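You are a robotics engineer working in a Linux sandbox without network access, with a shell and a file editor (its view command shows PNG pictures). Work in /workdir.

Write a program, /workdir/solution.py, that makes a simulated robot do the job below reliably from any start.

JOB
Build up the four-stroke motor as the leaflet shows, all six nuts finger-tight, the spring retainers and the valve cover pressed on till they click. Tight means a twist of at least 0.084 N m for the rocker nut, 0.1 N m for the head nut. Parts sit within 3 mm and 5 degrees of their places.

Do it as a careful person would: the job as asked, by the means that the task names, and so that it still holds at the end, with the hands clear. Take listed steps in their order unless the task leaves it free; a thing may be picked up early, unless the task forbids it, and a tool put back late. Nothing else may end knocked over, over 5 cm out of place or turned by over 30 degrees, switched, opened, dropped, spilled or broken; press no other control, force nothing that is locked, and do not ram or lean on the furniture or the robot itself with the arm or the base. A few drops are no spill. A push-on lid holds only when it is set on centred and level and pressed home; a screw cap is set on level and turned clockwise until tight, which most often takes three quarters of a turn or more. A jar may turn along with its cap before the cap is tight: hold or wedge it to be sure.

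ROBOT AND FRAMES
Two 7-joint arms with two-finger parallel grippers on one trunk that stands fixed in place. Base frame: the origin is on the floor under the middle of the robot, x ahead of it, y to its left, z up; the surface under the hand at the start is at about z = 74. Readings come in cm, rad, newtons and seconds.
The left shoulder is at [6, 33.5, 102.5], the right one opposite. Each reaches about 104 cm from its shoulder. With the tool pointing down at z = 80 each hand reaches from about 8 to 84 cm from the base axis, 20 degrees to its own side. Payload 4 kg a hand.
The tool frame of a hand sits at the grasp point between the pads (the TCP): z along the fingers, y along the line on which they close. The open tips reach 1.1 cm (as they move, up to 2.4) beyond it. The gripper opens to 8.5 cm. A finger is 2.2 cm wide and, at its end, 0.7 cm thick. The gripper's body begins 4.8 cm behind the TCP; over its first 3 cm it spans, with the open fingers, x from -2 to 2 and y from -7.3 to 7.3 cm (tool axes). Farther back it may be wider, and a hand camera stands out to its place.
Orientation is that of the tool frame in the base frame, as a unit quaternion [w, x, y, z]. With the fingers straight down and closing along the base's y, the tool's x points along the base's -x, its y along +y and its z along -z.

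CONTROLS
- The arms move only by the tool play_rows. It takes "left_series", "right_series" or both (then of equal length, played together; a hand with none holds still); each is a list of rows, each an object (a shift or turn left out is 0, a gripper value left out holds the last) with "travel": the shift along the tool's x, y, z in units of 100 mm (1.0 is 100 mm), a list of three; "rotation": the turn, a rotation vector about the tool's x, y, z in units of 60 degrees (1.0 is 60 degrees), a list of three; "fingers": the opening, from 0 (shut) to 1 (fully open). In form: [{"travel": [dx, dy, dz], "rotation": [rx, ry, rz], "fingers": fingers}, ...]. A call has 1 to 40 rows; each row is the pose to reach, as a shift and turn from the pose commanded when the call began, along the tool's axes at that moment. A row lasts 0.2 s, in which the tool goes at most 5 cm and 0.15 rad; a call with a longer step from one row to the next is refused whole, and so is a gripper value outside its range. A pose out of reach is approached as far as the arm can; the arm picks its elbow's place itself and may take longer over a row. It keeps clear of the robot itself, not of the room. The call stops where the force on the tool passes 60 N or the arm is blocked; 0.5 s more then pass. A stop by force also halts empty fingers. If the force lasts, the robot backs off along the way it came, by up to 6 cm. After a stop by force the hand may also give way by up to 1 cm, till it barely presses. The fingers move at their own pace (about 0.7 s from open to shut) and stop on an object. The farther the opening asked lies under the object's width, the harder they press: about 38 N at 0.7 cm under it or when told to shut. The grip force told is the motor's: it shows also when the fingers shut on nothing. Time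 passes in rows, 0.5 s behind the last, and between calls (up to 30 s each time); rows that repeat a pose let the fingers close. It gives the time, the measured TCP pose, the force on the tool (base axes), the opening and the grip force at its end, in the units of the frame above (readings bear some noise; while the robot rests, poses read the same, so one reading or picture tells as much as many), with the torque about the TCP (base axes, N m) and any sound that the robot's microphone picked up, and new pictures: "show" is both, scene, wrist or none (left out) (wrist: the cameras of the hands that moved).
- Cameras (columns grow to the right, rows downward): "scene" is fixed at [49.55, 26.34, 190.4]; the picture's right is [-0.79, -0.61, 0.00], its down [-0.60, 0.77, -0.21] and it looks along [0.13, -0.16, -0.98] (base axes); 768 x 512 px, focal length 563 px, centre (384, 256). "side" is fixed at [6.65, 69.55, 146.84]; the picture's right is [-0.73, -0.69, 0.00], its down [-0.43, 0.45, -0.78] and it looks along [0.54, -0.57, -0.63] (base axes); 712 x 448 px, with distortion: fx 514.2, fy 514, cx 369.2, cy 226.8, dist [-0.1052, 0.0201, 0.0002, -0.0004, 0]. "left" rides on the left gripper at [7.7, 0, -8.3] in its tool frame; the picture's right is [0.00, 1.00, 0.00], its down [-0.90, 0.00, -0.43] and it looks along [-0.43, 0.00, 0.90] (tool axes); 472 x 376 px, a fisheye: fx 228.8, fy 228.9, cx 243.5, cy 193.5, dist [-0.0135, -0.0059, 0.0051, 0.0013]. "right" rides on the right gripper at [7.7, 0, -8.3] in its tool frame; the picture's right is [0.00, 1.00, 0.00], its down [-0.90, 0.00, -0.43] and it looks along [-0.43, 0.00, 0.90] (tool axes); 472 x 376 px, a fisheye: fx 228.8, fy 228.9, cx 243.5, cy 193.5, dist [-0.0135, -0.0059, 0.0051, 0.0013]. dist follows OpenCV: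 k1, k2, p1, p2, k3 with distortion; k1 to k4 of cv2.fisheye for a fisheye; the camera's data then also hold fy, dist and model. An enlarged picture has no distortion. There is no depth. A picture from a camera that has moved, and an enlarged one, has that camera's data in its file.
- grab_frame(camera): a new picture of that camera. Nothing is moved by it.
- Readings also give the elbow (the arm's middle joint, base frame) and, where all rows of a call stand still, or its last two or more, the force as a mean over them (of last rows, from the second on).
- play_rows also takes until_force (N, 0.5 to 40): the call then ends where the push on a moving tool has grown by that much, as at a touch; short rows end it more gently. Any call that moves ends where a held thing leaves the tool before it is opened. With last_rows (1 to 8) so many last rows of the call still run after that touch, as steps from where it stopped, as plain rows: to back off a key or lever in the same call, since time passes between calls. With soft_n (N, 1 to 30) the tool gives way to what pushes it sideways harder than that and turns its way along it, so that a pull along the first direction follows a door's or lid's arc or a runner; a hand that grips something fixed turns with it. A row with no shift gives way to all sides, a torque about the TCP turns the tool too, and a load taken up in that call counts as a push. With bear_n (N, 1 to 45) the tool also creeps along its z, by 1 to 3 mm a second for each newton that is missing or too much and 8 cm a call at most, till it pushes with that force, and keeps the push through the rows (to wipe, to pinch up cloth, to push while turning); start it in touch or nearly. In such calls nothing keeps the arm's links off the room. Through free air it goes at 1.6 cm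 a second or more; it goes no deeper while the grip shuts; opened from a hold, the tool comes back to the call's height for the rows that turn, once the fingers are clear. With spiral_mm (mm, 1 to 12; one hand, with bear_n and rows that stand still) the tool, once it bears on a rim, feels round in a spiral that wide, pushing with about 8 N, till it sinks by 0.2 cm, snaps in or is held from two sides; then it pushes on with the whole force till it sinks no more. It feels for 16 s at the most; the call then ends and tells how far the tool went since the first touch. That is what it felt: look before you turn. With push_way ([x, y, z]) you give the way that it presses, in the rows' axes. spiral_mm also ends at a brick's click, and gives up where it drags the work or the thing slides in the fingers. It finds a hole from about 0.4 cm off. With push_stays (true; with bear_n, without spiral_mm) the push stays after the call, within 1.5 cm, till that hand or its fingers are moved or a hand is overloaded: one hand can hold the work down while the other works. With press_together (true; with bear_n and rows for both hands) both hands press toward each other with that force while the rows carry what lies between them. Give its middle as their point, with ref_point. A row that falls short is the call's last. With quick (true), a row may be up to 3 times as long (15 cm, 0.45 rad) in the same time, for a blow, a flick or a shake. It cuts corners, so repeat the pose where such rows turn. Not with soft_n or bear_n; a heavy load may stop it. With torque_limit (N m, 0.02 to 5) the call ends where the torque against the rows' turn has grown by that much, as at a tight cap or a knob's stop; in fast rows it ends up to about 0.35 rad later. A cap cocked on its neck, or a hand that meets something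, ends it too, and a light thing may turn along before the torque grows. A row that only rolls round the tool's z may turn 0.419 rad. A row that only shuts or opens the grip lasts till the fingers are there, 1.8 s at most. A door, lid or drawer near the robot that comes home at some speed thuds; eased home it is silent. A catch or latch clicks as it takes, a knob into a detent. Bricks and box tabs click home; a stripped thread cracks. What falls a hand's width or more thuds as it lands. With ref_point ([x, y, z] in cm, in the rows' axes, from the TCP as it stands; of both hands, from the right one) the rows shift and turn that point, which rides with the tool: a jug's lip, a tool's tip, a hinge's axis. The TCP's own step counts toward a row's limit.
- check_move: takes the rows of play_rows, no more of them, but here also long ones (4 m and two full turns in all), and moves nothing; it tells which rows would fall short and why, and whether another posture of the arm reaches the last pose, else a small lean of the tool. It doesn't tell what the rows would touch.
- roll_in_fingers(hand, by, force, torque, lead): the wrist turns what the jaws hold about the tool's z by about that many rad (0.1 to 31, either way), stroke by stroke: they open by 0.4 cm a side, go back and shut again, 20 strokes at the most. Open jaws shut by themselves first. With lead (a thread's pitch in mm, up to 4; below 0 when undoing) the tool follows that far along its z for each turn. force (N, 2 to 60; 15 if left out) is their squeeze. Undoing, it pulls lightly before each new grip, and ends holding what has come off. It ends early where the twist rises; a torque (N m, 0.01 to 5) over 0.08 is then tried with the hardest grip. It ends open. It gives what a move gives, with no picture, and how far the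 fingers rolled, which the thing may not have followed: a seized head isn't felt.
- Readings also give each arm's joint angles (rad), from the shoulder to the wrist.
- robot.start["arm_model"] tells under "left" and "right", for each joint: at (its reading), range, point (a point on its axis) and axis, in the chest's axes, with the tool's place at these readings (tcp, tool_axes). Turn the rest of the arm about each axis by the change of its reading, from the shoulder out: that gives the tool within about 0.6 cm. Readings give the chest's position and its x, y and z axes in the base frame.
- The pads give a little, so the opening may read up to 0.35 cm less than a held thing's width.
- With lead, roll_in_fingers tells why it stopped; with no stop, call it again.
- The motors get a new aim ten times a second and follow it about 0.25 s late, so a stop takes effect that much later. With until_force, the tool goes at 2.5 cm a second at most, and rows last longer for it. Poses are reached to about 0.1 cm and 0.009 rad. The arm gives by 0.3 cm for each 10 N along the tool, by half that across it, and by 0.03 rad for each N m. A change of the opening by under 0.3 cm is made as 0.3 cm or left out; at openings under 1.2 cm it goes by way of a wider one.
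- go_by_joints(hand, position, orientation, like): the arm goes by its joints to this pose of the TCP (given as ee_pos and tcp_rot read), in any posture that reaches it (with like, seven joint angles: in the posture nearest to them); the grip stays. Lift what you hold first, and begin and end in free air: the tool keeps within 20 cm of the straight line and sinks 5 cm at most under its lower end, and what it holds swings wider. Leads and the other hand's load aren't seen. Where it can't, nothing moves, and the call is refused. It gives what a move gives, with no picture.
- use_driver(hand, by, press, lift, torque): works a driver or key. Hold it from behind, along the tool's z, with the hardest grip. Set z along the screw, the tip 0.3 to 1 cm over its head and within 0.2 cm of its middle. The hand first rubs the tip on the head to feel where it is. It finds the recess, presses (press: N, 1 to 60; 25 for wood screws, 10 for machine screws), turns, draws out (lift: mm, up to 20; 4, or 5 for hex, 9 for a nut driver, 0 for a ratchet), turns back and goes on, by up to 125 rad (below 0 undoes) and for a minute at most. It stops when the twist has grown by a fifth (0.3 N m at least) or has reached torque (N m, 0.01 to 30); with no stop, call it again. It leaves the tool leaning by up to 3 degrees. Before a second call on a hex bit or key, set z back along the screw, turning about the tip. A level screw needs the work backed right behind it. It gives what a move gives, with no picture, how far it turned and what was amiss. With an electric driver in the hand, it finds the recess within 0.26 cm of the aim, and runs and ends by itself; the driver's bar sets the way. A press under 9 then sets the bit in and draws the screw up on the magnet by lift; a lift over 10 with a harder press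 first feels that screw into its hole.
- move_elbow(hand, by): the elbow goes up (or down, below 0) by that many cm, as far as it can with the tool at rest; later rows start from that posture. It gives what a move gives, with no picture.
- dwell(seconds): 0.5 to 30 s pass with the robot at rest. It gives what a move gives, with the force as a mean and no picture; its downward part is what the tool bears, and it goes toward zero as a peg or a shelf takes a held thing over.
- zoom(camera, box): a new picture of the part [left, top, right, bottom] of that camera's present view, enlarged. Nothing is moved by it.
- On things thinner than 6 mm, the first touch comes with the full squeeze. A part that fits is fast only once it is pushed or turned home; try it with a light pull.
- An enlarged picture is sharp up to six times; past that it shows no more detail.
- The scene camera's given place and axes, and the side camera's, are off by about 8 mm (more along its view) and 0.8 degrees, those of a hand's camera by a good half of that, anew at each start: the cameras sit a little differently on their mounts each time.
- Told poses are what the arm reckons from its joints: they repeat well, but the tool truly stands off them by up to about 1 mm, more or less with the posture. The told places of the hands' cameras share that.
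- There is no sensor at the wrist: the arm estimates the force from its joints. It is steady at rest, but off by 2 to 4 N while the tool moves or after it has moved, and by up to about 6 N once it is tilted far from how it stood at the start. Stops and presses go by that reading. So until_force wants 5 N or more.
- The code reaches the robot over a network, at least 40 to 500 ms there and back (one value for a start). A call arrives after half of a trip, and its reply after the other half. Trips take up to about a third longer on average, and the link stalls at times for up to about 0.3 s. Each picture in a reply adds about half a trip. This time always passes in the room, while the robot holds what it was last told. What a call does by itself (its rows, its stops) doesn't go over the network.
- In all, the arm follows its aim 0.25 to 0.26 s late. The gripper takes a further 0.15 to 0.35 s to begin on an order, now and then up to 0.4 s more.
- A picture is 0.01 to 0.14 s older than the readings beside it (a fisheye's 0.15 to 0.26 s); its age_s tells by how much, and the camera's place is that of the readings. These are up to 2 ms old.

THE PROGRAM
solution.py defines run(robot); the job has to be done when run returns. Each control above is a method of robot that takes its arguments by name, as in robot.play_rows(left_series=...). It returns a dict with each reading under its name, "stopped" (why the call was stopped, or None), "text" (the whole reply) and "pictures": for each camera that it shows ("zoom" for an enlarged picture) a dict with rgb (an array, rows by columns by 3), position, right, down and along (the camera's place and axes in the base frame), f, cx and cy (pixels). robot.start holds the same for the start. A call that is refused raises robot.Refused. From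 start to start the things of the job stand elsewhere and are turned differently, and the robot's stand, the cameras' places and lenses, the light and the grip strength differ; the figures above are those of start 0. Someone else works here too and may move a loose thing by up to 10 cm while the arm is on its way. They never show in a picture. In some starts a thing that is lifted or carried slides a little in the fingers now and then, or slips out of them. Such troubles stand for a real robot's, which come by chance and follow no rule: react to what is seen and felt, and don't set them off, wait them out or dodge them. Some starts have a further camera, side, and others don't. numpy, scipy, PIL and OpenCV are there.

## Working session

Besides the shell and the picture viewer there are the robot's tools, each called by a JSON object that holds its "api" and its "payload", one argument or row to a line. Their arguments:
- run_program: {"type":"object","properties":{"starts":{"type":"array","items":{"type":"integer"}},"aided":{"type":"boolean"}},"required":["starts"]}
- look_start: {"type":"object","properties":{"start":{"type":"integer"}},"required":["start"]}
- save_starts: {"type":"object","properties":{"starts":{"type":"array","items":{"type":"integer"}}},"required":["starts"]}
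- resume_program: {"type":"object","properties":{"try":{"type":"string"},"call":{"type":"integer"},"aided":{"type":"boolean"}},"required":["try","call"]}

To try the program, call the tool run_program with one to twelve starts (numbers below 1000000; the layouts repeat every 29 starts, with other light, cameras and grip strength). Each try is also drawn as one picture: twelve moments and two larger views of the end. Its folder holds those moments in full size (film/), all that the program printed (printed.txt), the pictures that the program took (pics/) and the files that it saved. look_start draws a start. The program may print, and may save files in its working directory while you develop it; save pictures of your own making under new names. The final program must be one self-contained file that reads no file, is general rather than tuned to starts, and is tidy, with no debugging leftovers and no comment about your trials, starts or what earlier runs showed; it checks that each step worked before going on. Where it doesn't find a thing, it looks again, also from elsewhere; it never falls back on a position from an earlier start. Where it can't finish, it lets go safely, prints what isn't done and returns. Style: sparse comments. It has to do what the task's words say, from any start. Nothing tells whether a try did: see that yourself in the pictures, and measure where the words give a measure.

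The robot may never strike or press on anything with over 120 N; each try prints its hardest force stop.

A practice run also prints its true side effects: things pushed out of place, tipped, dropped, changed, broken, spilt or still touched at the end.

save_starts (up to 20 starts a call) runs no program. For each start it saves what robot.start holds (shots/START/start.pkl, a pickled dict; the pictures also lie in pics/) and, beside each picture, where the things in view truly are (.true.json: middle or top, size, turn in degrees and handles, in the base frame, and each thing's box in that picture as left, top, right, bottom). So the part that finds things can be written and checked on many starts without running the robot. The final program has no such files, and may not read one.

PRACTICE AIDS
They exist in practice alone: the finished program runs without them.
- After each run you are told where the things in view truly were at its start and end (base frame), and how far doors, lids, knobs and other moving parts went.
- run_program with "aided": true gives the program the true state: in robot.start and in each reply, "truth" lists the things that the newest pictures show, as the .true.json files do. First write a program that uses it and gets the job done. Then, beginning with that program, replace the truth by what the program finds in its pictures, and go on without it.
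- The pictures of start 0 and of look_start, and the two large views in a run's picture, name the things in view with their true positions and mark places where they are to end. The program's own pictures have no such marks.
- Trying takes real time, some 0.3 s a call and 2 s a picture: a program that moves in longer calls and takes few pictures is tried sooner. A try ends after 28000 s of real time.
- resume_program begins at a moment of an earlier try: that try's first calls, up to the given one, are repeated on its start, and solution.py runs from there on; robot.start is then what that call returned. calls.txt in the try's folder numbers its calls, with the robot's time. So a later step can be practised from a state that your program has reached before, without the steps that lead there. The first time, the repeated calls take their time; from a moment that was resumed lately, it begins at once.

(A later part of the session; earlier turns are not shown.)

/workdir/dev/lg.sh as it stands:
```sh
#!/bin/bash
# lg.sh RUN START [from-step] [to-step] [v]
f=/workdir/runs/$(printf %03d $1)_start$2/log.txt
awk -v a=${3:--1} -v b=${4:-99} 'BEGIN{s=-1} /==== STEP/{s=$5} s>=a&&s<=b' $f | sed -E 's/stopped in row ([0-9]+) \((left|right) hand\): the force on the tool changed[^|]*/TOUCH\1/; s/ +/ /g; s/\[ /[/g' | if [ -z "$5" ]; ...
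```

View /workdir/v/a.png

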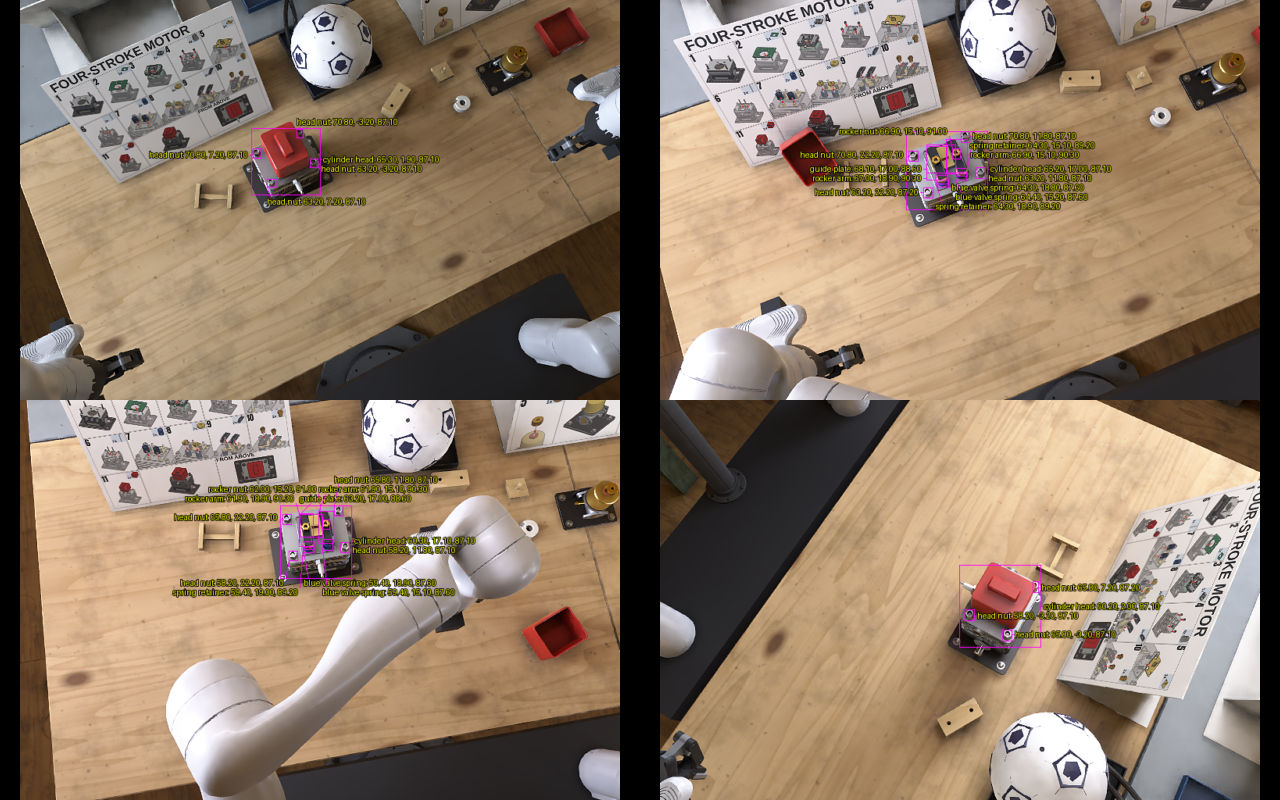

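```bash
cd /workdir && for r in 032 034; do for d in runs/${r}_start*; do grep -B3 "TROUBLE Trouble('the [a-z ]* slipped out" $d/log.txt | grep -v "^--" | sed -E 's/ +/ /g; s/\[ /[/g; s/ F \[[^]]*\] M[^ ]*//; s/ q \[[^]]*\]//; s/ e \[[^]]*\]//; s/\[.mount.*//; s/\(left hand\)|\(right hand\)//; s/the held thing left the tool/LEFT/; s/locate .* at/locate/; s/TRUE.*//' | cut -c1-120 | awk -v d=${d#runs/} '{a=a" || "$0} /TROUBLE/{print d a; a=""}' | sed -E 's/\[[0-9]+ ([0-9]+s)\]/\1/g; s/TROUBLE Trouble//'; done; done | cut -c1-330
```

```text
032_start41 || 1553s . l 6 {'until_force': 8} [45.12 0.59 76.74] w 2.6 0.0 q7 -1.0  || 1554s . l 1 g0.9 [45.12 0.6 76.73] w 1.72 34.9 q7 -1.0  || 1556s . l 4 [45.13 0.65 78.28] w 0.8 0.0 q7 -1.0 stopped in row 4 : LEFT; RESYNC || 1556s ('the rocker slipped out') ['attempt', 'fetch', 'take', 'follow', 'play', 'note']
032_start41 || 1969s . l 6 {'until_force': 8} [46.04 0.07 77.75] w 2.52 0.1 q7 0.4  || 1971s . l 1 g1.0 [46.04 0.03 77.74] w 1.27 17.6 q7 0.4  || 1973s . l 4 [45.99 0.06 79.25] w 0.97 0.0 q7 0.4 stopped in row 4 : LEFT; RESYNC || 1973s ('the rocker nut slipped out') ['attempt', 'fetch', 'take', 'follow', 'play', 'note']
032_start51 || 202s . l 1 g3.4 [68.68 24.48 77.59] w 3.84 16.8 q7 -0.4  || 204s . l 4 [68.75 24.49 79.07] w 3.84 17.2 q7 -0.4  || 206s . l 12 [68.38 23.47 90.37] w 3.43 0.1 q7 -0.4 stopped in row 4 : LEFT; RESYNC || 206s ('the gasket slipped out') ['attempt', 'insert', 'travel', 'follow', 'play', 'note']
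032_start54 || 872s . r 1 g1.0 [61.85 -11.16 77.09] w 1.27 14.2 q7 -0.0  || 873s . r 4 [61.92 -11.19 78.67] w 1.27 21.1 q7 -0.0  || 877s . r 17 [58.46 6. 93.51] w 0.97 0.1 q7 1.0 heard: thud | stopped in row 15 : LEFT; RESYNC || 877s ('the head nut slipped out') ['attempt', 'insert', 'travel', 'follow', 'play', 'note']
032_start54 || 1294s . r 7 {'until_force': 8} [70.53 -19.04 86.75] w 2.16 0.1 q7 -1.7  || 1295s . r 1 g0.0 [70.57 -19.04 86.79] w 0.6 41.2 q7 -1.7  || 1297s . r 8 [70.57 -19.08 90.63] w 0.0 34.6 q7 -1.7 stopped in row 7 : LEFT; RESYNC || 1297s ('the push rod slipped out') ['attempt', 'fetch', 'take', 'follow', 'play', 'note']
034_start64 || 1394s . l 1 g5.6 [50.28 -1.57 76.14] w 6.36 43.3  || 1395s . l 4 [50.26 -1.52 77.68] w 6.36 43.5  || 1398s . l 18 [46.04 -2.23 83.87] w 5.64 0.1 stopped in row 10 : LEFT; RESYNC || 1398s ('the rocker slipped out') 
034_start72 || 246s . l 1 g1.4 [71.3 18.92 76.62] w 2.27 32.3  || 248s . l 4 [71.2 18.92 78.11] w 2.27 32.6  || 252s . l 32 [51.81 11.19 88.78] w 1.15 0.1 heard: thud | stopped in row 16 : LEFT; RESYNC || 252s ('the rocker nut slipped out') 
034_start72 || 1966s . l 1 g1.3 [46. 2.21 76.56] w 2.05 26.2  || 1968s . l 4 [46.03 2.17 78.1 ] w 2.05 25.9  || 1970s . l 12 [46.04 2.26 94.82] w 1.15 0.1 heard: thud | stopped in row 5 : LEFT; RESYNC || 1970s ('the retainer slipped out') 
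034_start72 || 15530s . l 1 g0.9 [53.83 -10.12 76.66] w 1.73 22.2  || 15532s . l 4 [53.87 -10.05 78.19] w 1.73 22.6  || 15533s . l 13 [54.04 -10.1 90.76] w 0.93 0.1 stopped in row 4 : LEFT; RESYNC || 15533s ('the rocker slipped out') 
034_start72 || 15678s . r 1 g1.4 [70.15 -21.24 76.48] w 1.92 19.5  || 15680s . r 4 [70.25 -21.25 78.02] w 1.92 19.1  || 15684s . r 32 [61.37 -11.69 84.31] w 1.28 0.1 stopped in row 15 : LEFT; RESYNC || 15684s ('the rocker nut slipped out') 
034_start73 || 203s . l 5 {'until_force': 6} [60.59 21.48 85.66] w 3.84 17.4 stopped in row 5 : the force on the tool changed by  || 206s . l 11 [60.54 21.48 88.13] w 3.84 16.9  || 208s . l 7 [60.86 21.41 93.02] w 3.16 0.0 stopped in row 7 : LEFT; RESYNC || 208s ('the gasket slipped out') 
034_start74 || 1142s . l 1 g1.0 [45.91 0.04 77.11] w 1.33 19.6  || 1143s . l 4 [45.9 0.03 78.62] w 1.33 19.1  || 1146s . l 22 [53.25 2.88 91.58] w 0.96 0.2 heard: thud | stopped in row 11 : LEFT; RESYNC || 1146s ('the head nut slipped out') 
034_start74 || 1808s . r 1 g0.9 [65.73 -28.35 76.83] w 1.72 31.0  || 1810s . r 4 [65.71 -28.37 78.32] w 1.72 30.6  || 1812s . r 17 [65.72 -28.27 90.99] w 0.85 0.1 stopped in row 4 : LEFT; RESYNC || 1812s ('the rocker slipped out') 
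034_start79 || 243s . l 1 g4.6 [44.01 37.47 79.68] w 5.4 40.4  || 245s . l 4 [43.98 37.45 81.18] w 5.4 41.1  || 251s . l 26 [62.33 17.01 94.14] w 4.72 19.7  || 251s ('the head slipped out') 
034_start79 || 1180s . r 7 {'until_force': 8} [71.65 -16.89 86.82] w 2.16 0.0  || 1181s . r 1 g0.0 [71.67 -16.88 86.84] w 0.58 38.8  || 1183s . r 8 [71.69 -16.8 90.85] w 0.0 33.3 stopped in row 8 : LEFT; RESYNC || 1183s ('the push rod slipped out') 
034_start79 || 1386s . l 1 g1.3 [54.56 -0.32 76.65] w 2.09 35.6  || 1387s . l 4 [54.51 -0.29 78.17] w 2.09 35.9  || 1389s . l 12 [54.75 0.84 95.69] w 1.33 0.0 heard: thud | stopped in row 6 : LEFT; RESYNC || 1389s ('the retainer slipped out') 
034_start79 || 11638s . r 1 g1.4 [47.23 -1.27 76.59] w 1.87 24.1  || 11640s . r 4 [47.22 -1.31 78.17] w 1.87 24.6  || 11643s . r 19 [53.53 -2.15 84.34] w 1.4 0.1 stopped in row 16 : LEFT; RESYNC || 11643s ('the rocker nut slipped out') 
034_start79 || 12582s . l 6 {'until_force': 8} [44.14 -16. 82.67] w 3.85 0.0  || 12584s . l 1 g1.6 [44.14 -16.01 82.71] w 2.41 40.6  || 12585s . l 4 [44.16 -15.99 84.22] w 1.33 0.1 stopped in row 4 : LEFT; RESYNC || 12585s ('the cover slipped out') 
034_start79 || 12635s . l 1 g1.6 [44.01 -15.83 82.69] w 2.41 40.1  || 12636s . l 4 [43.97 -15.79 84.18] w 2.41 39.7  || 12640s . l 17 [57.85 9.69 101.83] w 1.37 0.0 heard: thud | stopped in row 13 : LEFT; RESYNC || 12640s ('the cover slipped out') 
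034_start84 || 2039s . l 1 g1.6 [68.78 51.89 82.87] w 2.41 32.9  || 2041s . l 4 [68.76 51.9 84.4 ] w 2.41 32.8  || 2043s . l 17 [68.7 51.86 101.41] w 1.55 0.0 stopped in row 5 : LEFT; RESYNC || 2043s ('the cover slipped out') 
034_start85 || 415s . l 1 g1.0 [43.18 8.07 77.19] w 1.27 19.3  || 417s . l 4 [43.18 8.07 78.75] w 1.27 19.2  || 419s . l 31 [43.48 7.91 93.78] w 0.96 0.2 stopped in row 6 : LEFT; RESYNC || 419s ('the head nut slipped out') 
034_start85 || 466s . r 1 g1.0 [58.61 -19.53 77.19] w 1.32 19.5  || 468s . r 4 [58.58 -19.53 78.72] w 1.32 20.0  || 471s . r 25 [62.13 -8.82 91.74] w 0.96 0.1 heard: thud | stopped in row 14 : LEFT; RESYNC || 471s ('the head nut slipped out') 
```

```bash
cd /workdir && python dev/mv.py 34 86 980,1112 2 560 raw
```

```text
(no output)
```

View /workdir/v/a.png

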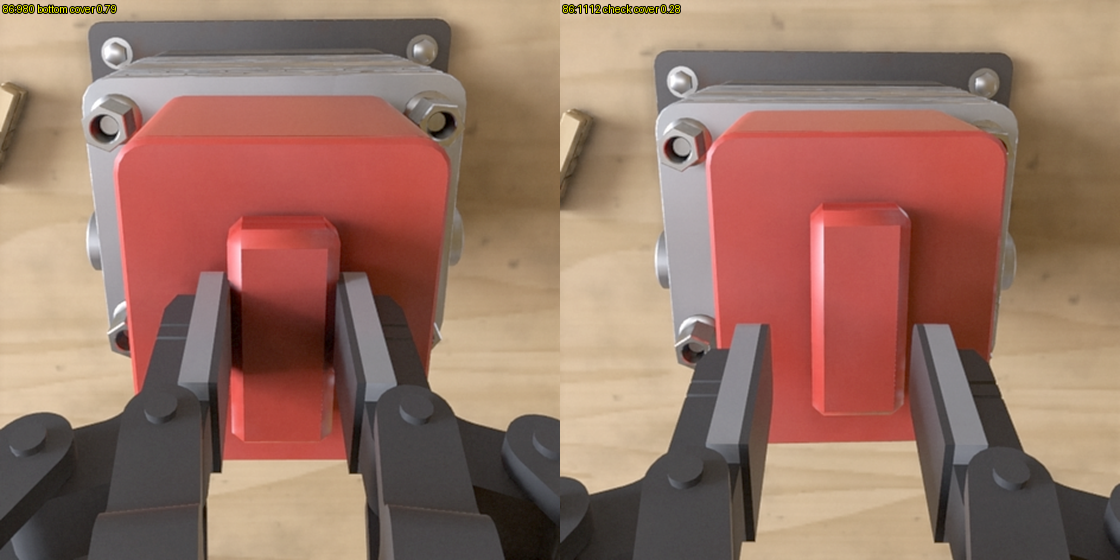

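```bash
cd /workdir && W=200 bash dev/lg.sh 34 62 16 16 | sed -E 's/d\(base\).*at \[/at [/' | head -32; echo ====; W=200 bash dev/lg.sh 34 85 2 4 | sed -E 's/d\(base\).*at \[/at [/' | grep -v "sight\|gauge\|bottom\|seat err\|STARTED" | head -50
```

```text
[1412 2662s] ==== STEP 16 rocker nut (1.9, 0.0) real 4290
[1412 2662s] RAKE rocker nut [58.98 -50.11 74.95] right [-9.21 -1.62 0. ] slant 36
[1418 2686s] locate rocker nut q -1 at [58.98 -50.11 75.89] TRUE head nut [-0.78 61.91 12.15] y-27.0 t0 [86.3, 87.9]
[1418 2686s] LOSE_TRACK 
[1443 2719s] STOCK MISSING ['rocker nut']
[1443 2719s] SURVEY 
[1555 2830s] STOCK rocker nut(46,-2,74,-1)0.31 MISSING []
[1555 2830s] MAKE_ROOM 
[1555 2830s] LOSE_TRACK 
[1583 2871s] STOCK MISSING ['rocker nut']
[1583 2871s] SURVEY 
[1695 2980s] STOCK rocker nut(72,-11,74,0)0.32 MISSING []
[1695 2980s] MAKE_ROOM 
[1695 2980s] LOSE_TRACK 
[1720 3011s] STOCK MISSING ['rocker nut']
[1720 3011s] SURVEY 
[1832 3122s] STOCK rocker nut(59,-50,74,-1)0.14 MISSING []
[1832 3122s] RAKE rocker nut [59.03 -50.11 74.94] right [-9.21 1.62 0. ] slant 28
[1835 3140s] locate rocker nut q -1 at [59.03 -50.11 75.89] TRUE head nut [-0.83 61.91 12.16] y-27.0 t0 [86.3, 87.9]
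[1835 3140s] LOSE_TRACK 
[1859 3164s] STOCK MISSING ['rocker nut']
[1859 3164s] SURVEY 
[1972 3273s] STOCK rocker nut(71,-11,74,1)0.30 MISSING []
[1972 3273s] MAKE_ROOM 
[1972 3273s] LOSE_TRACK 
[1996 3300s] STOCK MISSING ['rocker nut']
[1996 3300s] SURVEY 
[2108 3409s] STOCK rocker nut(46,-2,74,-1)0.23 MISSING []
[2108 3409s] MAKE_ROOM 
[2108 3409s] LOSE_TRACK 
[2136 3448s] STOCK MISSING ['rocker nut']
[2136 3448s] SURVEY 
====
[183 236s] ==== STEP 2 head nut (-5.2, 3.8) real 456
[183 236s] TAKE head nut [44.22 -19.28 74.8 ] q0.59 left final cost 0.6 risk 0.0 grip 0 slant 0 0 forced 0 roll 0.1 -2.1
[186 244s] locate head nut q 0.69 at [44.17 -19.23 74. ] TRUE head nut [0.03 0.03 -0. ] y-28.0 t0 [74.0, 75.6]
[238 405s] TIGHT True
[239 405s] check head nut q 0.72 at [65.75 12.16 86.31] TRUE head nut [0.05 0.04 0.09] y105.0 t0 [86.4, 88.0]
[239 405s] ==== STEP 3 head nut (5.2, 3.8) real 678
[239 405s] TAKE head nut [43.31 7.93 74.8 ] q0.61 left final cost 1.1 risk 0.0 grip 0 slant 4 4 forced 0 roll 0.0 -2.6
[242 410s] locate head nut q 0.72 at [43.39 7.93 74. ] TRUE head nut [0.01 0.07 -0. ] y-125.0 t0 [74.0, 75.6]
[247 419s] TROUBLE Trouble('the head nut slipped out') ['mount', 'put_on', 'insert', 'travel', 'follow', 'play', 'note']
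[247 419s] RECOVER
[279 450s] STOCK head nut(48,9,74,-1)0.67 MISSING []
[279 450s] TAKE head nut [58.48 -19.55 74.8 ] q0.62 right final cost 1.3 risk 0.0 grip 0 slant 0 0 forced 0 roll 0.2 -1.9
[282 461s] locate head nut q 0.75 at [58.48 -19.48 74. ] TRUE head nut [0.02 -0.02 -0. ] y95.0 t0 [74.0, 75.6]
[287 471s] TROUBLE Trouble('the head nut slipped out') ['mount', 'put_on', 'insert', 'travel', 'follow', 'play', 'note']
[287 471s] RECOVER
[320 508s] STOCK head nut(65,-4,74,-0)0.54 MISSING []
[320 508s] TAKE head nut [72.88 0.46 74.8 ] q0.59 left final cost 3.0 risk 1.0 grip 0 slant 6 6 forced 0 roll 0.6 -0.9
[326 533s] locate head nut q 0.7 at [72.97 0.43 74. ] TRUE head nut [0.03 0.07 -0. ] y-25.0 t0 [74.0, 75.6]
[383 711s] TIGHT True
[384 711s] check head nut q 0.78 at [65.79 1.72 86.36] TRUE head nut [0.01 0.08 -0.06] y22.0 t0 [86.3, 88.0]
[384 711s] ==== STEP 4 head nut (-5.2, -3.8) real 1101
[384 711s] RAKE head nut [47.53 9.25 74.8 ] right [-1.92 2.74 0. ] slant 9
[389 727s] locate head nut q 0.72 at [47.66 9.33 75.6 ] TRUE head nut [0.04 -0.03 -0. ] y-12.0 t180 [74.0, 75.6]
[393 735s] LOSE_TRACK 
[421 765s] STOCK head nut(46,12,74,-1)0.71 MISSING []
[421 765s] MAKE_ROOM 
[421 765s] TAKE spring [66.24 -3.62 75.2 ] q0.88 right SHIFT cost 3.9 risk 2.0 grip 0 slant 12 2 forced 12 roll -0.9 -0.1
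[424 779s] locate spring q 0.84 at [66.65 -3.64 74. ] 
[436 799s] RAKE head nut [64.56 -4.06 74.83] right [-13.3 -1.16 0. ] slant 12
[439 813s] locate head nut q 0.52 at [65.16 -3.76 74.83] 
[444 829s] LOSE_TRACK 
[472 860s] STOCK head nut(54,-4,74,-0)0.49 MISSING []
[472 860s] MAKE_ROOM 
[472 860s] TAKE retainer [53.63 1.86 74.37] q0.82 left SHIFT cost 6.6 risk 2.5 grip 1 slant 20 20 forced 0 roll 1.7 0.5
[477 889s] locate retainer q 0.78 at [53.66 1.93 74. ] 
[489 909s] MAKE_ROOM 
[489 909s] TAKE head nut [53.51 -3.54 74.83] q0.49 left SHIFT cost 3.3 risk 1.0 grip 1 slant 0 0 forced 0 roll 0.7 -0.0
[492 914s] locate head nut q 0.5 at [53.63 -4.33 74.83] 
[505 936s] MAKE_ROOM 
[505 936s] LOSE_TRACK 
[531 962s] STOCK head nut(46,12,74,-1)0.57 MISSING []
[531 962s] MAKE_ROOM 
[531 962s] LOSE_TRACK 
[559 992s] STOCK MISSING ['head nut']
[559 992s] MAKE_ROOM 
[559 992s] LOSE_TRACK 
[587 1030s] STOCK head nut(46,12,74,-1)0.47 MISSING ['head nut']
[587 1030s] MAKE_ROOM 
[587 1030s] LOSE_TRACK 
[615 1064s] STOCK MISSING ['head nut']
```

```bash
cd /workdir && W=200 bash dev/lg.sh 34 64 13 14 | sed -E 's/d\(base\).*at \[/at [/' | grep -v "sight\|seat err\|STARTED" | head -40; echo ====;  W=250 bash dev/lg.sh 34 59 2 2 v | grep -v dwell | sed -E 's/ e \[[^]]*\]//; s/ F \[[^]]*\]//; s/ q \[[^]]*\]//' | sed -n '/STARTED/,/TIGHT/p' | grep -v " r 1 g" | tail -22 | cut -c1-190
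```

```text
[636 1340s] ==== STEP 13 rocker (-1.9, 0.0) real 2070
[636 1340s] TAKE rocker [44.51 -21.42 74.6 ] q0.85 left final cost 1.2 risk 0.0 grip 0 slant 2 2 forced 0 roll 1.3 -0.5
[640 1352s] locate rocker q 0.83 at [44.42 -21.48 74. ] TRUE rocker arm [0.08 -0.02 -0. ] y-35.0 t0 [74.0, 75.2]
[648 1365s] gauge rocker q 0.77 at [61.81 3.81 92.13] TRUE rocker arm [0.09 -0.01 -0.03] y91.0 t0 [92.1, 93.3]
[653 1373s] bottom rocker q 0.75 at [61.9 3.81 89.77] TRUE rocker arm [0. -0.01 0.03] y91.0 t0 [89.8, 91.0]
[657 1378s] check rocker q 0.78 at [61.87 3.75 89.72] TRUE rocker arm [0.03 0.05 0.08] y91.0 t0 [89.8, 91.0]
[657 1378s] ==== STEP 14 rocker (1.9, 0.0) real 2124
[657 1378s] TAKE rocker [50.14 -1.84 74.6 ] q0.83 left SHIFT cost 2.9 risk 0.0 grip 1 slant 16 16 forced 0 roll 1.2 -0.0
[660 1388s] locate rocker q 0.85 at [50.1 -1.74 74. ] TRUE rocker arm [0.1 0.04 0. ] y50.0 t0 [74.0, 75.2]
[665 1398s] TROUBLE Trouble('the rocker slipped out') ['mount', 'put_on', 'fetch', 'shift', 'put_down', 'travel', 'follow', 'play', 'note']
[665 1398s] RECOVER
[697 1430s] STOCK rocker(46,1,74,-1)0.73 MISSING []
[697 1430s] RAKE rocker [45.78 0.75 74.6 ] left [-1.67 2.9 0. ] slant 4
[703 1450s] locate rocker q 0.68 at [45.79 0.97 75.2 ] TRUE rocker arm [0.11 -0.07 0. ] y-118.0 t180 [74.0, 75.2]
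[707 1459s] LOSE_TRACK 
[733 1485s] STOCK rocker(46,2,74,-1)0.85 MISSING []
[733 1485s] RAKE rocker [45.64 2.05 74.6 ] left [-0.87 3.24 0. ] slant 9
[739 1507s] locate rocker q 0.66 at [45.58 2.01 75.2 ] TRUE rocker arm [0.02 -0.01 -0. ] y-97.0 t180 [74.0, 75.2]
[743 1515s] LOSE_TRACK 
[769 1538s] STOCK rocker(45,4,74,-1)0.84 MISSING []
[769 1538s] RAKE rocker [45.35 3.83 74.6 ] right [0.29 3.34 0. ] slant 9
[772 1552s] locate rocker q 0.61 at [45.29 3.76 75.2 ] 
[776 1561s] LOSE_TRACK 
[804 1590s] STOCK rocker(46,6,74,-1)0.86 MISSING []
[804 1590s] MAKE_ROOM 
[804 1590s] LOSE_TRACK 
[832 1625s] STOCK rocker(46,6,74,-1)0.74 MISSING []
[832 1625s] MAKE_ROOM 
[832 1625s] LOSE_TRACK 
[860 1660s] STOCK rocker(46,6,74,-1)0.56 MISSING []
[860 1660s] MAKE_ROOM 
[860 1660s] LOSE_TRACK 
[888 1695s] STOCK rocker(44,6,74,1)0.52 MISSING []
[888 1695s] TAKE rocker [44.11 5.96 74.6 ] q0.52 right final cost 1.9 risk 0.0 grip 0 slant 2 2 forced 0 roll 1.0 0.5
[892 1708s] locate rocker q 0.47 at [45.42 6.05 74. ] 
[892 1708s] NOT TAKEN
[892 1708s] TAKE rocker [45.42 6.05 74.6 ] q0.47 right final cost 2.0 risk 0.0 grip 0 slant 6 6 forced 0 roll 1.1 0.6
[895 1711s] locate rocker q 0.5 at [45.38 6.07 74. ] 
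[903 1722s] gauge rocker q 0.4 at [61.77 -0.05 92.08] TRUE rocker arm [0.33 -0.05 0.02] y-89.0 t180 [92.0, 93.3]
[910 1737s] bottom rocker q 0.39 at [61.6 0.13 89.69] TRUE rocker arm [0.29 -0.03 -0.09] y-89.0 t180 [89.6, 90.9]
====
[262 425s] . r 14 [70.72 2.14 90.14] M-0.06 w 2.04 0.1 
[264 434s] . r 13 {'torque_limit': 0.15} [70.66 2.14 90.08] M-0.05 w 1.32 16.7 
[266 442s] . r 16 [70.73 2.15 90.16] M0.11 w 1.96 0.1 
[268 449s] . r 15 {'torque_limit': 0.15} [70.65 2.15 89.96] M0.03 w 1.32 17.7 
[270 457s] . r 16 [70.73 2.13 89.99] M-0.14 w 1.96 0.1 
[272 460s] . r 15 {'torque_limit': 0.15} [70.68 2.04 89.99] M-0.11 w 1.36 18.2 stopped in row 4 (right hand): the torque grew by the amount asked; RESYNC
[274 463s] . r 3 [70.72 2.09 90. ] M-0.03 w 1.96 0.0 
[276 471s] . r 12 {'torque_limit': 0.15} [70.66 2.12 89.86] M-0.04 w 1.32 18.0 
[278 479s] . r 16 [70.67 2.1 89.94] M-0.13 w 1.96 0.0 
[280 491s] . r 15 {'torque_limit': 0.15} [70.66 2.12 89.77] M-0.16 w 1.32 17.6 
[282 500s] . r 16 [70.7 2.16 89.82] M0.00 w 1.96 0.0 
[284 507s] . r 15 {'torque_limit': 0.15} [70.64 2.14 89.69] M-0.01 w 1.32 18.0 
[286 515s] . r 16 [70.67 2.15 89.67] M-0.05 w 1.96 0.1 
[288 520s] . r 15 {'torque_limit': 0.15} [70.62 2.09 89.66] M0.00 w 1.32 17.9 stopped in row 8 (right hand): the torque grew by the amount asked; RESYNC
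[290 523s] . r 3 [70.61 2.09 89.67] M-0.04 w 2.04 0.1 
[291 543s] . r 0 {'hand': 'right', 'by': 4.0, 'lead': 1.25, 'torque': 0.18} [70.61 2.1 89.62] e M0.00 w 2.11 0.2 fingers rolled: 3.997 | strokes: 3
[292 558s] . r 0 {'hand': 'right', 'by': 4.0, 'lead': 1.25, 'torque': 0.18} [70.67 2.16 89.63] e M-0.14 w 2.04 0.0 fingers rolled: 1.239 | strokes: 3 | stopped: the twist at the wrist rose t
[293 588s] . r 0 {'hand': 'right', 'by': 4.0, 'lead': 1.25, 'torque': 0.18} [70.58 0.37 89.55] e M-0.18 w 0.0 27.8 fingers rolled: 0.262 | strokes: 2 | stopped: the grip shut on nothing
[294 602s] . r 0 {'hand': 'right', 'by': 4.0, 'lead': 1.25, 'torque': 0.18} [70.56 0.32 89.25] e M-0.03 w 0.0 31.1 fingers rolled: 0.017 | strokes: 1 | stopped: the grip shut on nothing
[295 604s] . r 0 {'hand': 'right', 'by': 4.0, 'lead': 1.25, 'torque': 0.18} [70.56 0.32 89.25] e M-0.02 w 0.0 30.4 fingers rolled: 0.0 | strokes: 0 | stopped: the jaws are shut, and hold not
[296 606s] . r 5 [70.57 0.35 92.25] M-0.02 w 0.0 29.9 
[297 607s] TIGHT False
```

```bash
cd /workdir && W=220 bash dev/lg.sh 34 62 0 15 | sed -E 's/d\(base\).*at \[/at [/' | grep "rocker nut\|STOCK\|TROUBLE" | head -40; cat src/27_detect.py
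```

```text
[131 128s] STOCK block(62,17,74,1)0.83 head(44,35,74,1)0.70 gasket(63,35,74,1)0.91 cover(70,52,74,1)0.83 guide plate(59,50,74,1)0.76 peg stand(69,-31,74,1)0.78 rod holder(73,-7,74,1)0.62 push rod(72,-9,75,1)0.65 push rod
[818 1740s] ==== STEP 15 rocker nut (-1.9, 0.0) real 2755
[818 1740s] TAKE rocker nut [58.47 -13.41 74.65] q0.52 right SHIFT cost 0.7 risk 0.0 grip 2 slant 0 0 forced 0 roll -1.3 0.1
[823 1754s] locate rocker nut q 0.79 at [57.42 -13.28 74.65] TRUE rocker nut [-0.16 -0.05 -0.05] y-178.0 t90 [74.0, 75.3]
[830 1766s] gauge rocker nut q 0.83 at [45.41 0.84 76.89] TRUE rocker nut [-0.14 -0.06 -0.08] y38.0 t90 [76.1, 77.4]
[836 1777s] TAKE rocker nut [46. 0. 74.65] q0.79 right UP cost 14.8 risk 0.0 grip 1 slant 50 40 forced 0 roll 0.6 2.4
[839 1784s] locate rocker nut q 0.77 at [45.52 0.42 74.65] TRUE rocker nut [-0.14 0.27 -0.05] y125.0 t90 [74.0, 75.3]
[872 1825s] STOCK rocker nut(45,1,74,-0)0.46 MISSING []
[872 1825s] TAKE rocker nut [45.28 0.53 74.65] q0.46 right SHIFT cost 0.5 risk 0.0 grip 2 slant 0 0 forced 0 roll 0.1 0.1
[875 1841s] locate rocker nut q 0.72 at [44.96 1.37 74.65] TRUE rocker nut [-0.11 0. -0.05] y126.0 t90 [74.0, 75.3]
[882 1851s] gauge rocker nut q 0.82 at [45.46 0.75 76.65] TRUE rocker nut [-0.13 0.01 -0.04] y-106.0 t90 [76.0, 77.3]
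[887 1860s] TAKE rocker nut [46. 0. 74.65] q0.72 right UP cost 17.8 risk 3.0 grip 1 slant 50 40 forced 0 roll 0.6 2.4
[890 1867s] locate rocker nut q 0.78 at [45.58 0.48 74.65] TRUE rocker nut [-0.24 0.28 -0.05] y127.0 t90 [74.0, 75.3]
[923 1908s] STOCK MISSING ['rocker nut']
[923 1908s] TAKE rocker nut [66.37 5.16 74.65] q0.62 left SHIFT cost 4.2 risk 1.0 grip 2 slant 5 5 forced 0 roll 0.8 1.7
[928 1931s] locate rocker nut q 0.76 at [65.54 5. 74.65] TRUE push rod [-1.85 9.94 9.55] y129.0 t0 [78.7, 89.8]
[935 1943s] gauge rocker nut q 0.68 at [45.43 0.94 76.94] TRUE rocker nut [-0.22 0.57 -2.33] y91.0 t90 [74.0, 75.3]
[941 1953s] TAKE rocker nut [46. -0. 74.65] q0.76 right UP cost 20.8 risk 6.0 grip 1 slant 50 40 forced 0 roll 0.6 2.4
[946 1967s] locate rocker nut q 0.33 at [45.94 1.26 74.65] TRUE rocker nut [-0.25 0.49 -0.05] y90.0 t90 [74.0, 75.3]
[946 1967s] TAKE rocker nut [45.95 0.31 74.65] q0.33 right UP cost 14.7 risk 0.0 grip 1 slant 50 40 forced 0 roll 0.3 2.4
[949 1972s] locate rocker nut q 0.44 at [45.73 1.42 74.65] TRUE rocker nut [-0.03 0.32 -0.05] y90.0 t90 [74.0, 75.3]
[956 1985s] gauge rocker nut q 0.94 at [46.05 -0.08 75.95] TRUE rocker nut [-0.02 -0.05 -0.3 ] y135.0 t0 [75.7, 77.6]
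[962 1995s] TAKE rocker nut [46. 0. 74.94] q0.44 left final cost 0.8 risk 0.0 grip 0 slant 0 2 forced 0 roll -0.4 -2.0
[967 2008s] locate rocker nut q 0.72 at [45.84 -0.08 74. ] TRUE rocker nut [0.06 -0.02 -0.04] y135.0 t0 [74.0, 75.9]
[997 2041s] STOCK rocker nut(46,-2,74,-1)0.57 MISSING ['rocker nut']
[1025 2076s] STOCK rocker nut(46,-2,74,-1)0.44 MISSING ['rocker nut']
[1053 2112s] STOCK MISSING ['rocker nut']
[1165 2228s] STOCK rocker nut(59,-50,74,-1)0.39 rocker nut(46,-2,74,-1)0.29 MISSING []
[1165 2228s] RAKE rocker nut [59.03 -50.02 74.95] right [-9.31 0.81 0. ] slant 23
[1168 2253s] locate rocker nut q -1 at [59.03 -50.02 75.89] TRUE rocker nut [-13.13 49.92 -0.05] y135.0 t0 [74.0, 75.9]
[1192 2277s] STOCK MISSING ['rocker nut']
[1220 2312s] STOCK MISSING ['rocker nut']
[1332 2429s] STOCK rocker nut(46,-0,74,1)0.21 rocker nut(59,-50,74,-1)0.20 MISSING []
[1332 2429s] TAKE rocker nut [46.17 -0.11 74.95] q0.21 left final cost 0.8 risk 0.0 grip 0 slant 0 2 forced 0 roll 0.6 -2.0
[1337 2450s] locate rocker nut q 0.69 at [45.89 -0.05 74. ] TRUE rocker nut [0.01 -0.05 -0.05] y135.0 t0 [74.0, 75.9]
[1345 2466s] gauge rocker nut q 0.7 at [62.18 18.89 91.87] TRUE rocker nut [0.01 0.1 -0.01] y-50.0 t2 [91.8, 93.7]
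[1355 2480s] gauge rocker nut q 0.71 at [61.89 18.94 92.07] TRUE rocker nut [-0.01 0.11 -0.01] y-50.0 t5 [92.0, 94.0]
[1359 2486s] bottom rocker nut q 0.7 at [61.91 18.84 90.7 ] TRUE rocker nut [-0.02 0.05 -0.05] y-50.0 t0 [90.6, 92.5]
[1412 2662s] check rocker nut q 0.83 at [61.94 18.91 90.12] TRUE rocker nut [-0.04 -0.01 -0.06] y-86.0 t0 [90.0, 91.9]
ON_TABLE = vec(0.5, 0.5, 0.01, 0.002, 0.002, 0.2)


def spots(view, kind, taken):
    """Places on the table where a patch of the kind's colour and size lies amid wood, with their merit."""
    height = TABLE + kind.resting(kind.laid_out)(kind.shape.centre)[2]
    r = kind.size * view.f / (view.pose.p[2] - height)
    shrink = max(1, int(r / 4))

    def blurred(mask, sigma):
        return ndimage.gaussian_filter(cv2.blur(np.float32(mask), (shrink, shrink))[::shrink, ::shrink], sigma * r / shrink)

    patch = blurred(view.mask(kind.colour) & ~taken, 0.6)
    merit = patch * blurred(view.mask("wood") & ~taken, 1.6) / (blurred(~taken, 1.6) + 0.01)
    merit *= np.minimum(1, blurred(view.mask("crisp") & ~taken, 1.0) * r / 4)
    peaks = np.argwhere((patch == ndimage.maximum_filter(patch, int(2 * r / shrink) + 1)) & (merit > 0.08))
    inner = [np.clip(np.min([u, v, len(patch) - v, patch.shape[1] - u]) * shrink / r, 0.3, 1) for v, u in peaks]
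    return [(merit[v, u] * share, view.on_level(vec(u, v) * shrink, height)) for (v, u), share in zip(peaks, inner)]


def rating(view, part, screens):
    """How well edges and colour bear the part out in this view, from 0 to 1."""
    if part.kind.colour == "grey" and part.ground > TABLE + 0.3:
        return agreement(view, *part.body, screens)[0]
    inside, hidden = view.cover([part.body]), view.cover(screens, 0.1)
    around = view.cover([part.body], 0.8) & ~view.cover([part.body], 0.3) & ~hidden
    colour = view.mask(part.kind.colour)
    share, halo = (colour[mask].sum() / (mask.sum() + 1) for mask in (inside & ~hidden, around))
    return agreement(view, *part.body, screens)[0] * np.interp(share, (0, 0.3), (0.55, 1)) * (1 - 0.7 * halo)


def in_sight(view, part, screens):
    whole = len(part.kind.shape.outline(part.pose.inv()(view.pose.p))[0])
    return len(visible(view, *part.body, screens)[0]) / whole


def judge(part, views, screens):
    """Refines the part's pose on all views that show it, and rates it."""
    shares = np.array([in_sight(view, part, screens + [view.hand]) for view in views])
    best = [i for i in np.argsort(-shares)[:3] if shares[i] > max(0.3, 0.6 * shares.max())]
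    sights = [(views[i], part.kind.shape, screens + [views[i].hand]) for i in best]
    if sights:
        part.pose = fit(sights, part.pose, ON_TABLE, reach=0.3)
        own = [Part(part.kind, fit([sight], part.pose, vec(0.2, 0.2, 0.02, 0, 0, 0.01), reach=0.25)) for sight in sights]
        ratings = [rating(view, seen, hiding) for seen, (view, _, hiding) in zip(own, sights)]
        part.quality = float((np.mean(ratings) + max(ratings)) / 2 * min(1, 0.3 + shares.max()))
    return part


def on_table(views, kind, known, attitudes):
    """All that might be a part of this kind on the table, apart from what is known."""
    screens = [part.body for part in known]
    offers = [(merit, spot, view) for view in views for merit, spot in spots(view, kind, view.cover(screens + [view.hand], 0.12))]
    grain, tried, found = np.clip(0.03 * kind.shape.radius, 0.07, 0.2), [], []
    for _, spot, view in sorted(offers, key=lambda offer: -offer[0]):
        if len(tried) >= (24 if kind in LARGE else 3 * kind.count + 8) or kind in LARGE and any(part.quality > 0.6 for part in found):
            break
        if spot[0] > 95 or any(norm(spot - other) < 0.3 * kind.size + 0.3 for other in tried):
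            continue
        tried.append(spot)
        near = [part.body for part in known if norm(part.centre - spot) < part.kind.shape.radius + kind.shape.radius + 6]
        showing = [v for v in views if v.shows(v.pixel(spot), -50)]
        for attitude in attitudes:
            guesses = kind.guesses((*spot[:2], TABLE), attitude, grain)
            best = [pose for score, pose in search(view, kind.shape, guesses, 0.4 + 0.6 * kind.size, grain, near + [view.hand]) if score > 0.07]
            turned_round = [pose for pose in best if norm(rotvec(pose.R.T @ best[0].R)) > 1.2]
            found += [judge(Part(kind, pose), showing, near) for pose in best[:1] + turned_round[:1]]
    return found


def on_motor(views, kind, known, attitudes):
    """All that might be a part of this kind on the ends of the block's foot or on top of the motor."""
    motor = [part for part in known if part.mounted or part.kind is BLOCK]
    block = next(part for part in motor if part.kind is BLOCK)
    screens, offers = [part.body for part in motor], []
    top = DECK if any(part.kind is HEAD for part in motor) else BLOCK_TOP + 0.1

    def is_free(pose):
        points = pose(kind.shape.skin[::7]) + 0.25 * UP
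        return not any(shape.hides(place.inv()(points), place.inv()(pose.p + 200 * UP), -0.2).any() for shape, place in screens)

    for x, y in itertools.product(np.linspace(-8, 8, 7), np.linspace(-4, 4, 4)):
        spot = block.pose(vec(x, y, top if abs(x) < 6 else 0.7))
        probe = Part(kind, kind.guesses(spot, UPRIGHT, 9)[0])
        view = max(views, key=lambda view: in_sight(view, probe, screens + [view.hand]))
        for attitude in attitudes if in_sight(view, probe, screens + [view.hand]) > 0.4 else ():
            ranked = search(view, kind.shape, kind.guesses(spot, attitude, 0.1), 1.4, 0.07, screens + [view.hand])
            offers += [offer for offer in ranked[:3] if is_free(offer[1])][:1]
    found = [judge(Part(kind, pose), views, screens) for _, pose in sorted(offers, key=lambda offer: -offer[0])[:20]]
    return [part for part in found if part.quality > 0.6]


def in_holder(views, known, untouched):
    """The rods that stand in their holder."""
    rods = [Part(ROD, holder.pose @ Pose((x, 0, 0.6)), 0.65) for holder in known if holder.kind is HOLDER for x in (-2.35, 2.35)]
    return [rod for rod in rods if untouched or judge(replace(rod, quality=0), views, [part.body for part in known]).quality > 0.22]


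def candidates(views, kind, known, untouched):
    """Once the work has begun, a part may also have fallen over, or onto the motor."""
    if kind is ROD:
        return in_holder(views, known, untouched) + ([] if untouched else on_table(views, kind, known, kind.fallen))
    attitudes = (kind.laid_out,) + (() if untouched else kind.fallen)
    found = on_table(views, kind, known, attitudes)
    if kind in SMALL and kind is not ROCKER and any(part.mounted for part in known) and all(part.quality < 0.55 for part in found):
        found += on_motor(views, kind, known, attitudes)
    return found


def best_outline(views, kind, guesses, slack):
    """The guess whose outline is best matched in all the views; a list of one or none."""
    def merit(pose):
        scores, counts = np.array([agreement(view, kind.shape, pose, [view.hand]) for view in views]).T
        return scores @ counts / (counts.sum() + 50)

    fits = [fit([(view, kind.shape, [view.hand]) for view in views], pose, slack, reach=0.9) for pose in guesses]
    return [Part(kind, pose, 1.0) for pose in sorted(fits, key=merit)[-1:] if merit(pose) > 0.2]


def find_ball(views):
    grid = [Pose((x, y, TABLE + 10.4)) for x in (83, 89) for y in np.arange(-42, 43, 6)]
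    offers = [offer for view in views for pose in grid if view.shows(view.pixel(pose.p), -40)
              for offer in search(view, BALL.shape, [pose], 3.5, 0.25, [view.hand])]
    return best_outline(views, BALL, [pose for _, pose in sorted(offers, key=lambda offer: -offer[0])[:4]], vec(1, 1, 0.3, 0, 0, 0))


def find_leaflets(views):
    """Each shows as a long, straight edge with wood before it and paper behind it."""
    feet = np.stack(np.meshgrid(np.arange(72, 88, 0.1), np.arange(-90, 80, 0.5), TABLE + 0.2, indexing="ij"), axis=-1)[:, :, 0]
    total, count = np.zeros((2, *feet.shape[:2]))
    for view in views:
        foreign, pixels = 100 * np.float32(view.mask("foreign"))[..., None], view.pixel(feet)
        before, behind = (view.sample(foreign, view.pixel(feet + shift))[..., 0] for shift in (-EX, vec(2, 0, 3.5)))
        total += view.shows(pixels) * (behind - 2 * before - 0.55 - view.sample(view.trend, pixels)[..., 0])
        count += view.shows(pixels)
    merit, found = ndimage.uniform_filter1d(total / np.maximum(count, 1), 84, axis=1, mode="constant"), []
    for _ in range(LEAFLET.count):
        i, j = np.unravel_index(merit.argmax(), merit.shape)
        merit[:, max(0, j - 84):j + 84] = -9
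        near = [view for view in views if abs(view.pose.p[1] - feet[i, j, 1]) < 50]
        guesses = [Pose(feet[i, j] + vec(0, y, -0.2)) for y in np.arange(-10.5, 11, 1.5)]
        found += best_outline(near, LEAFLET, guesses, vec(0.3, 1, 0, 0, 0, 0.002)) if near else []
    return found


def overlap(a, b):
    def pierces(part, other):
        foot = vec(*part.centre[:2], max(part.ground + 0.25, part.centre[2] - 1.5))
        return other.kind.shape.hides(other.pose.inv()([foot]), other.pose.inv()(part.centre + 4 * UP), 0.2)[0]

    return pierces(a, b) or pierces(b, a)
```

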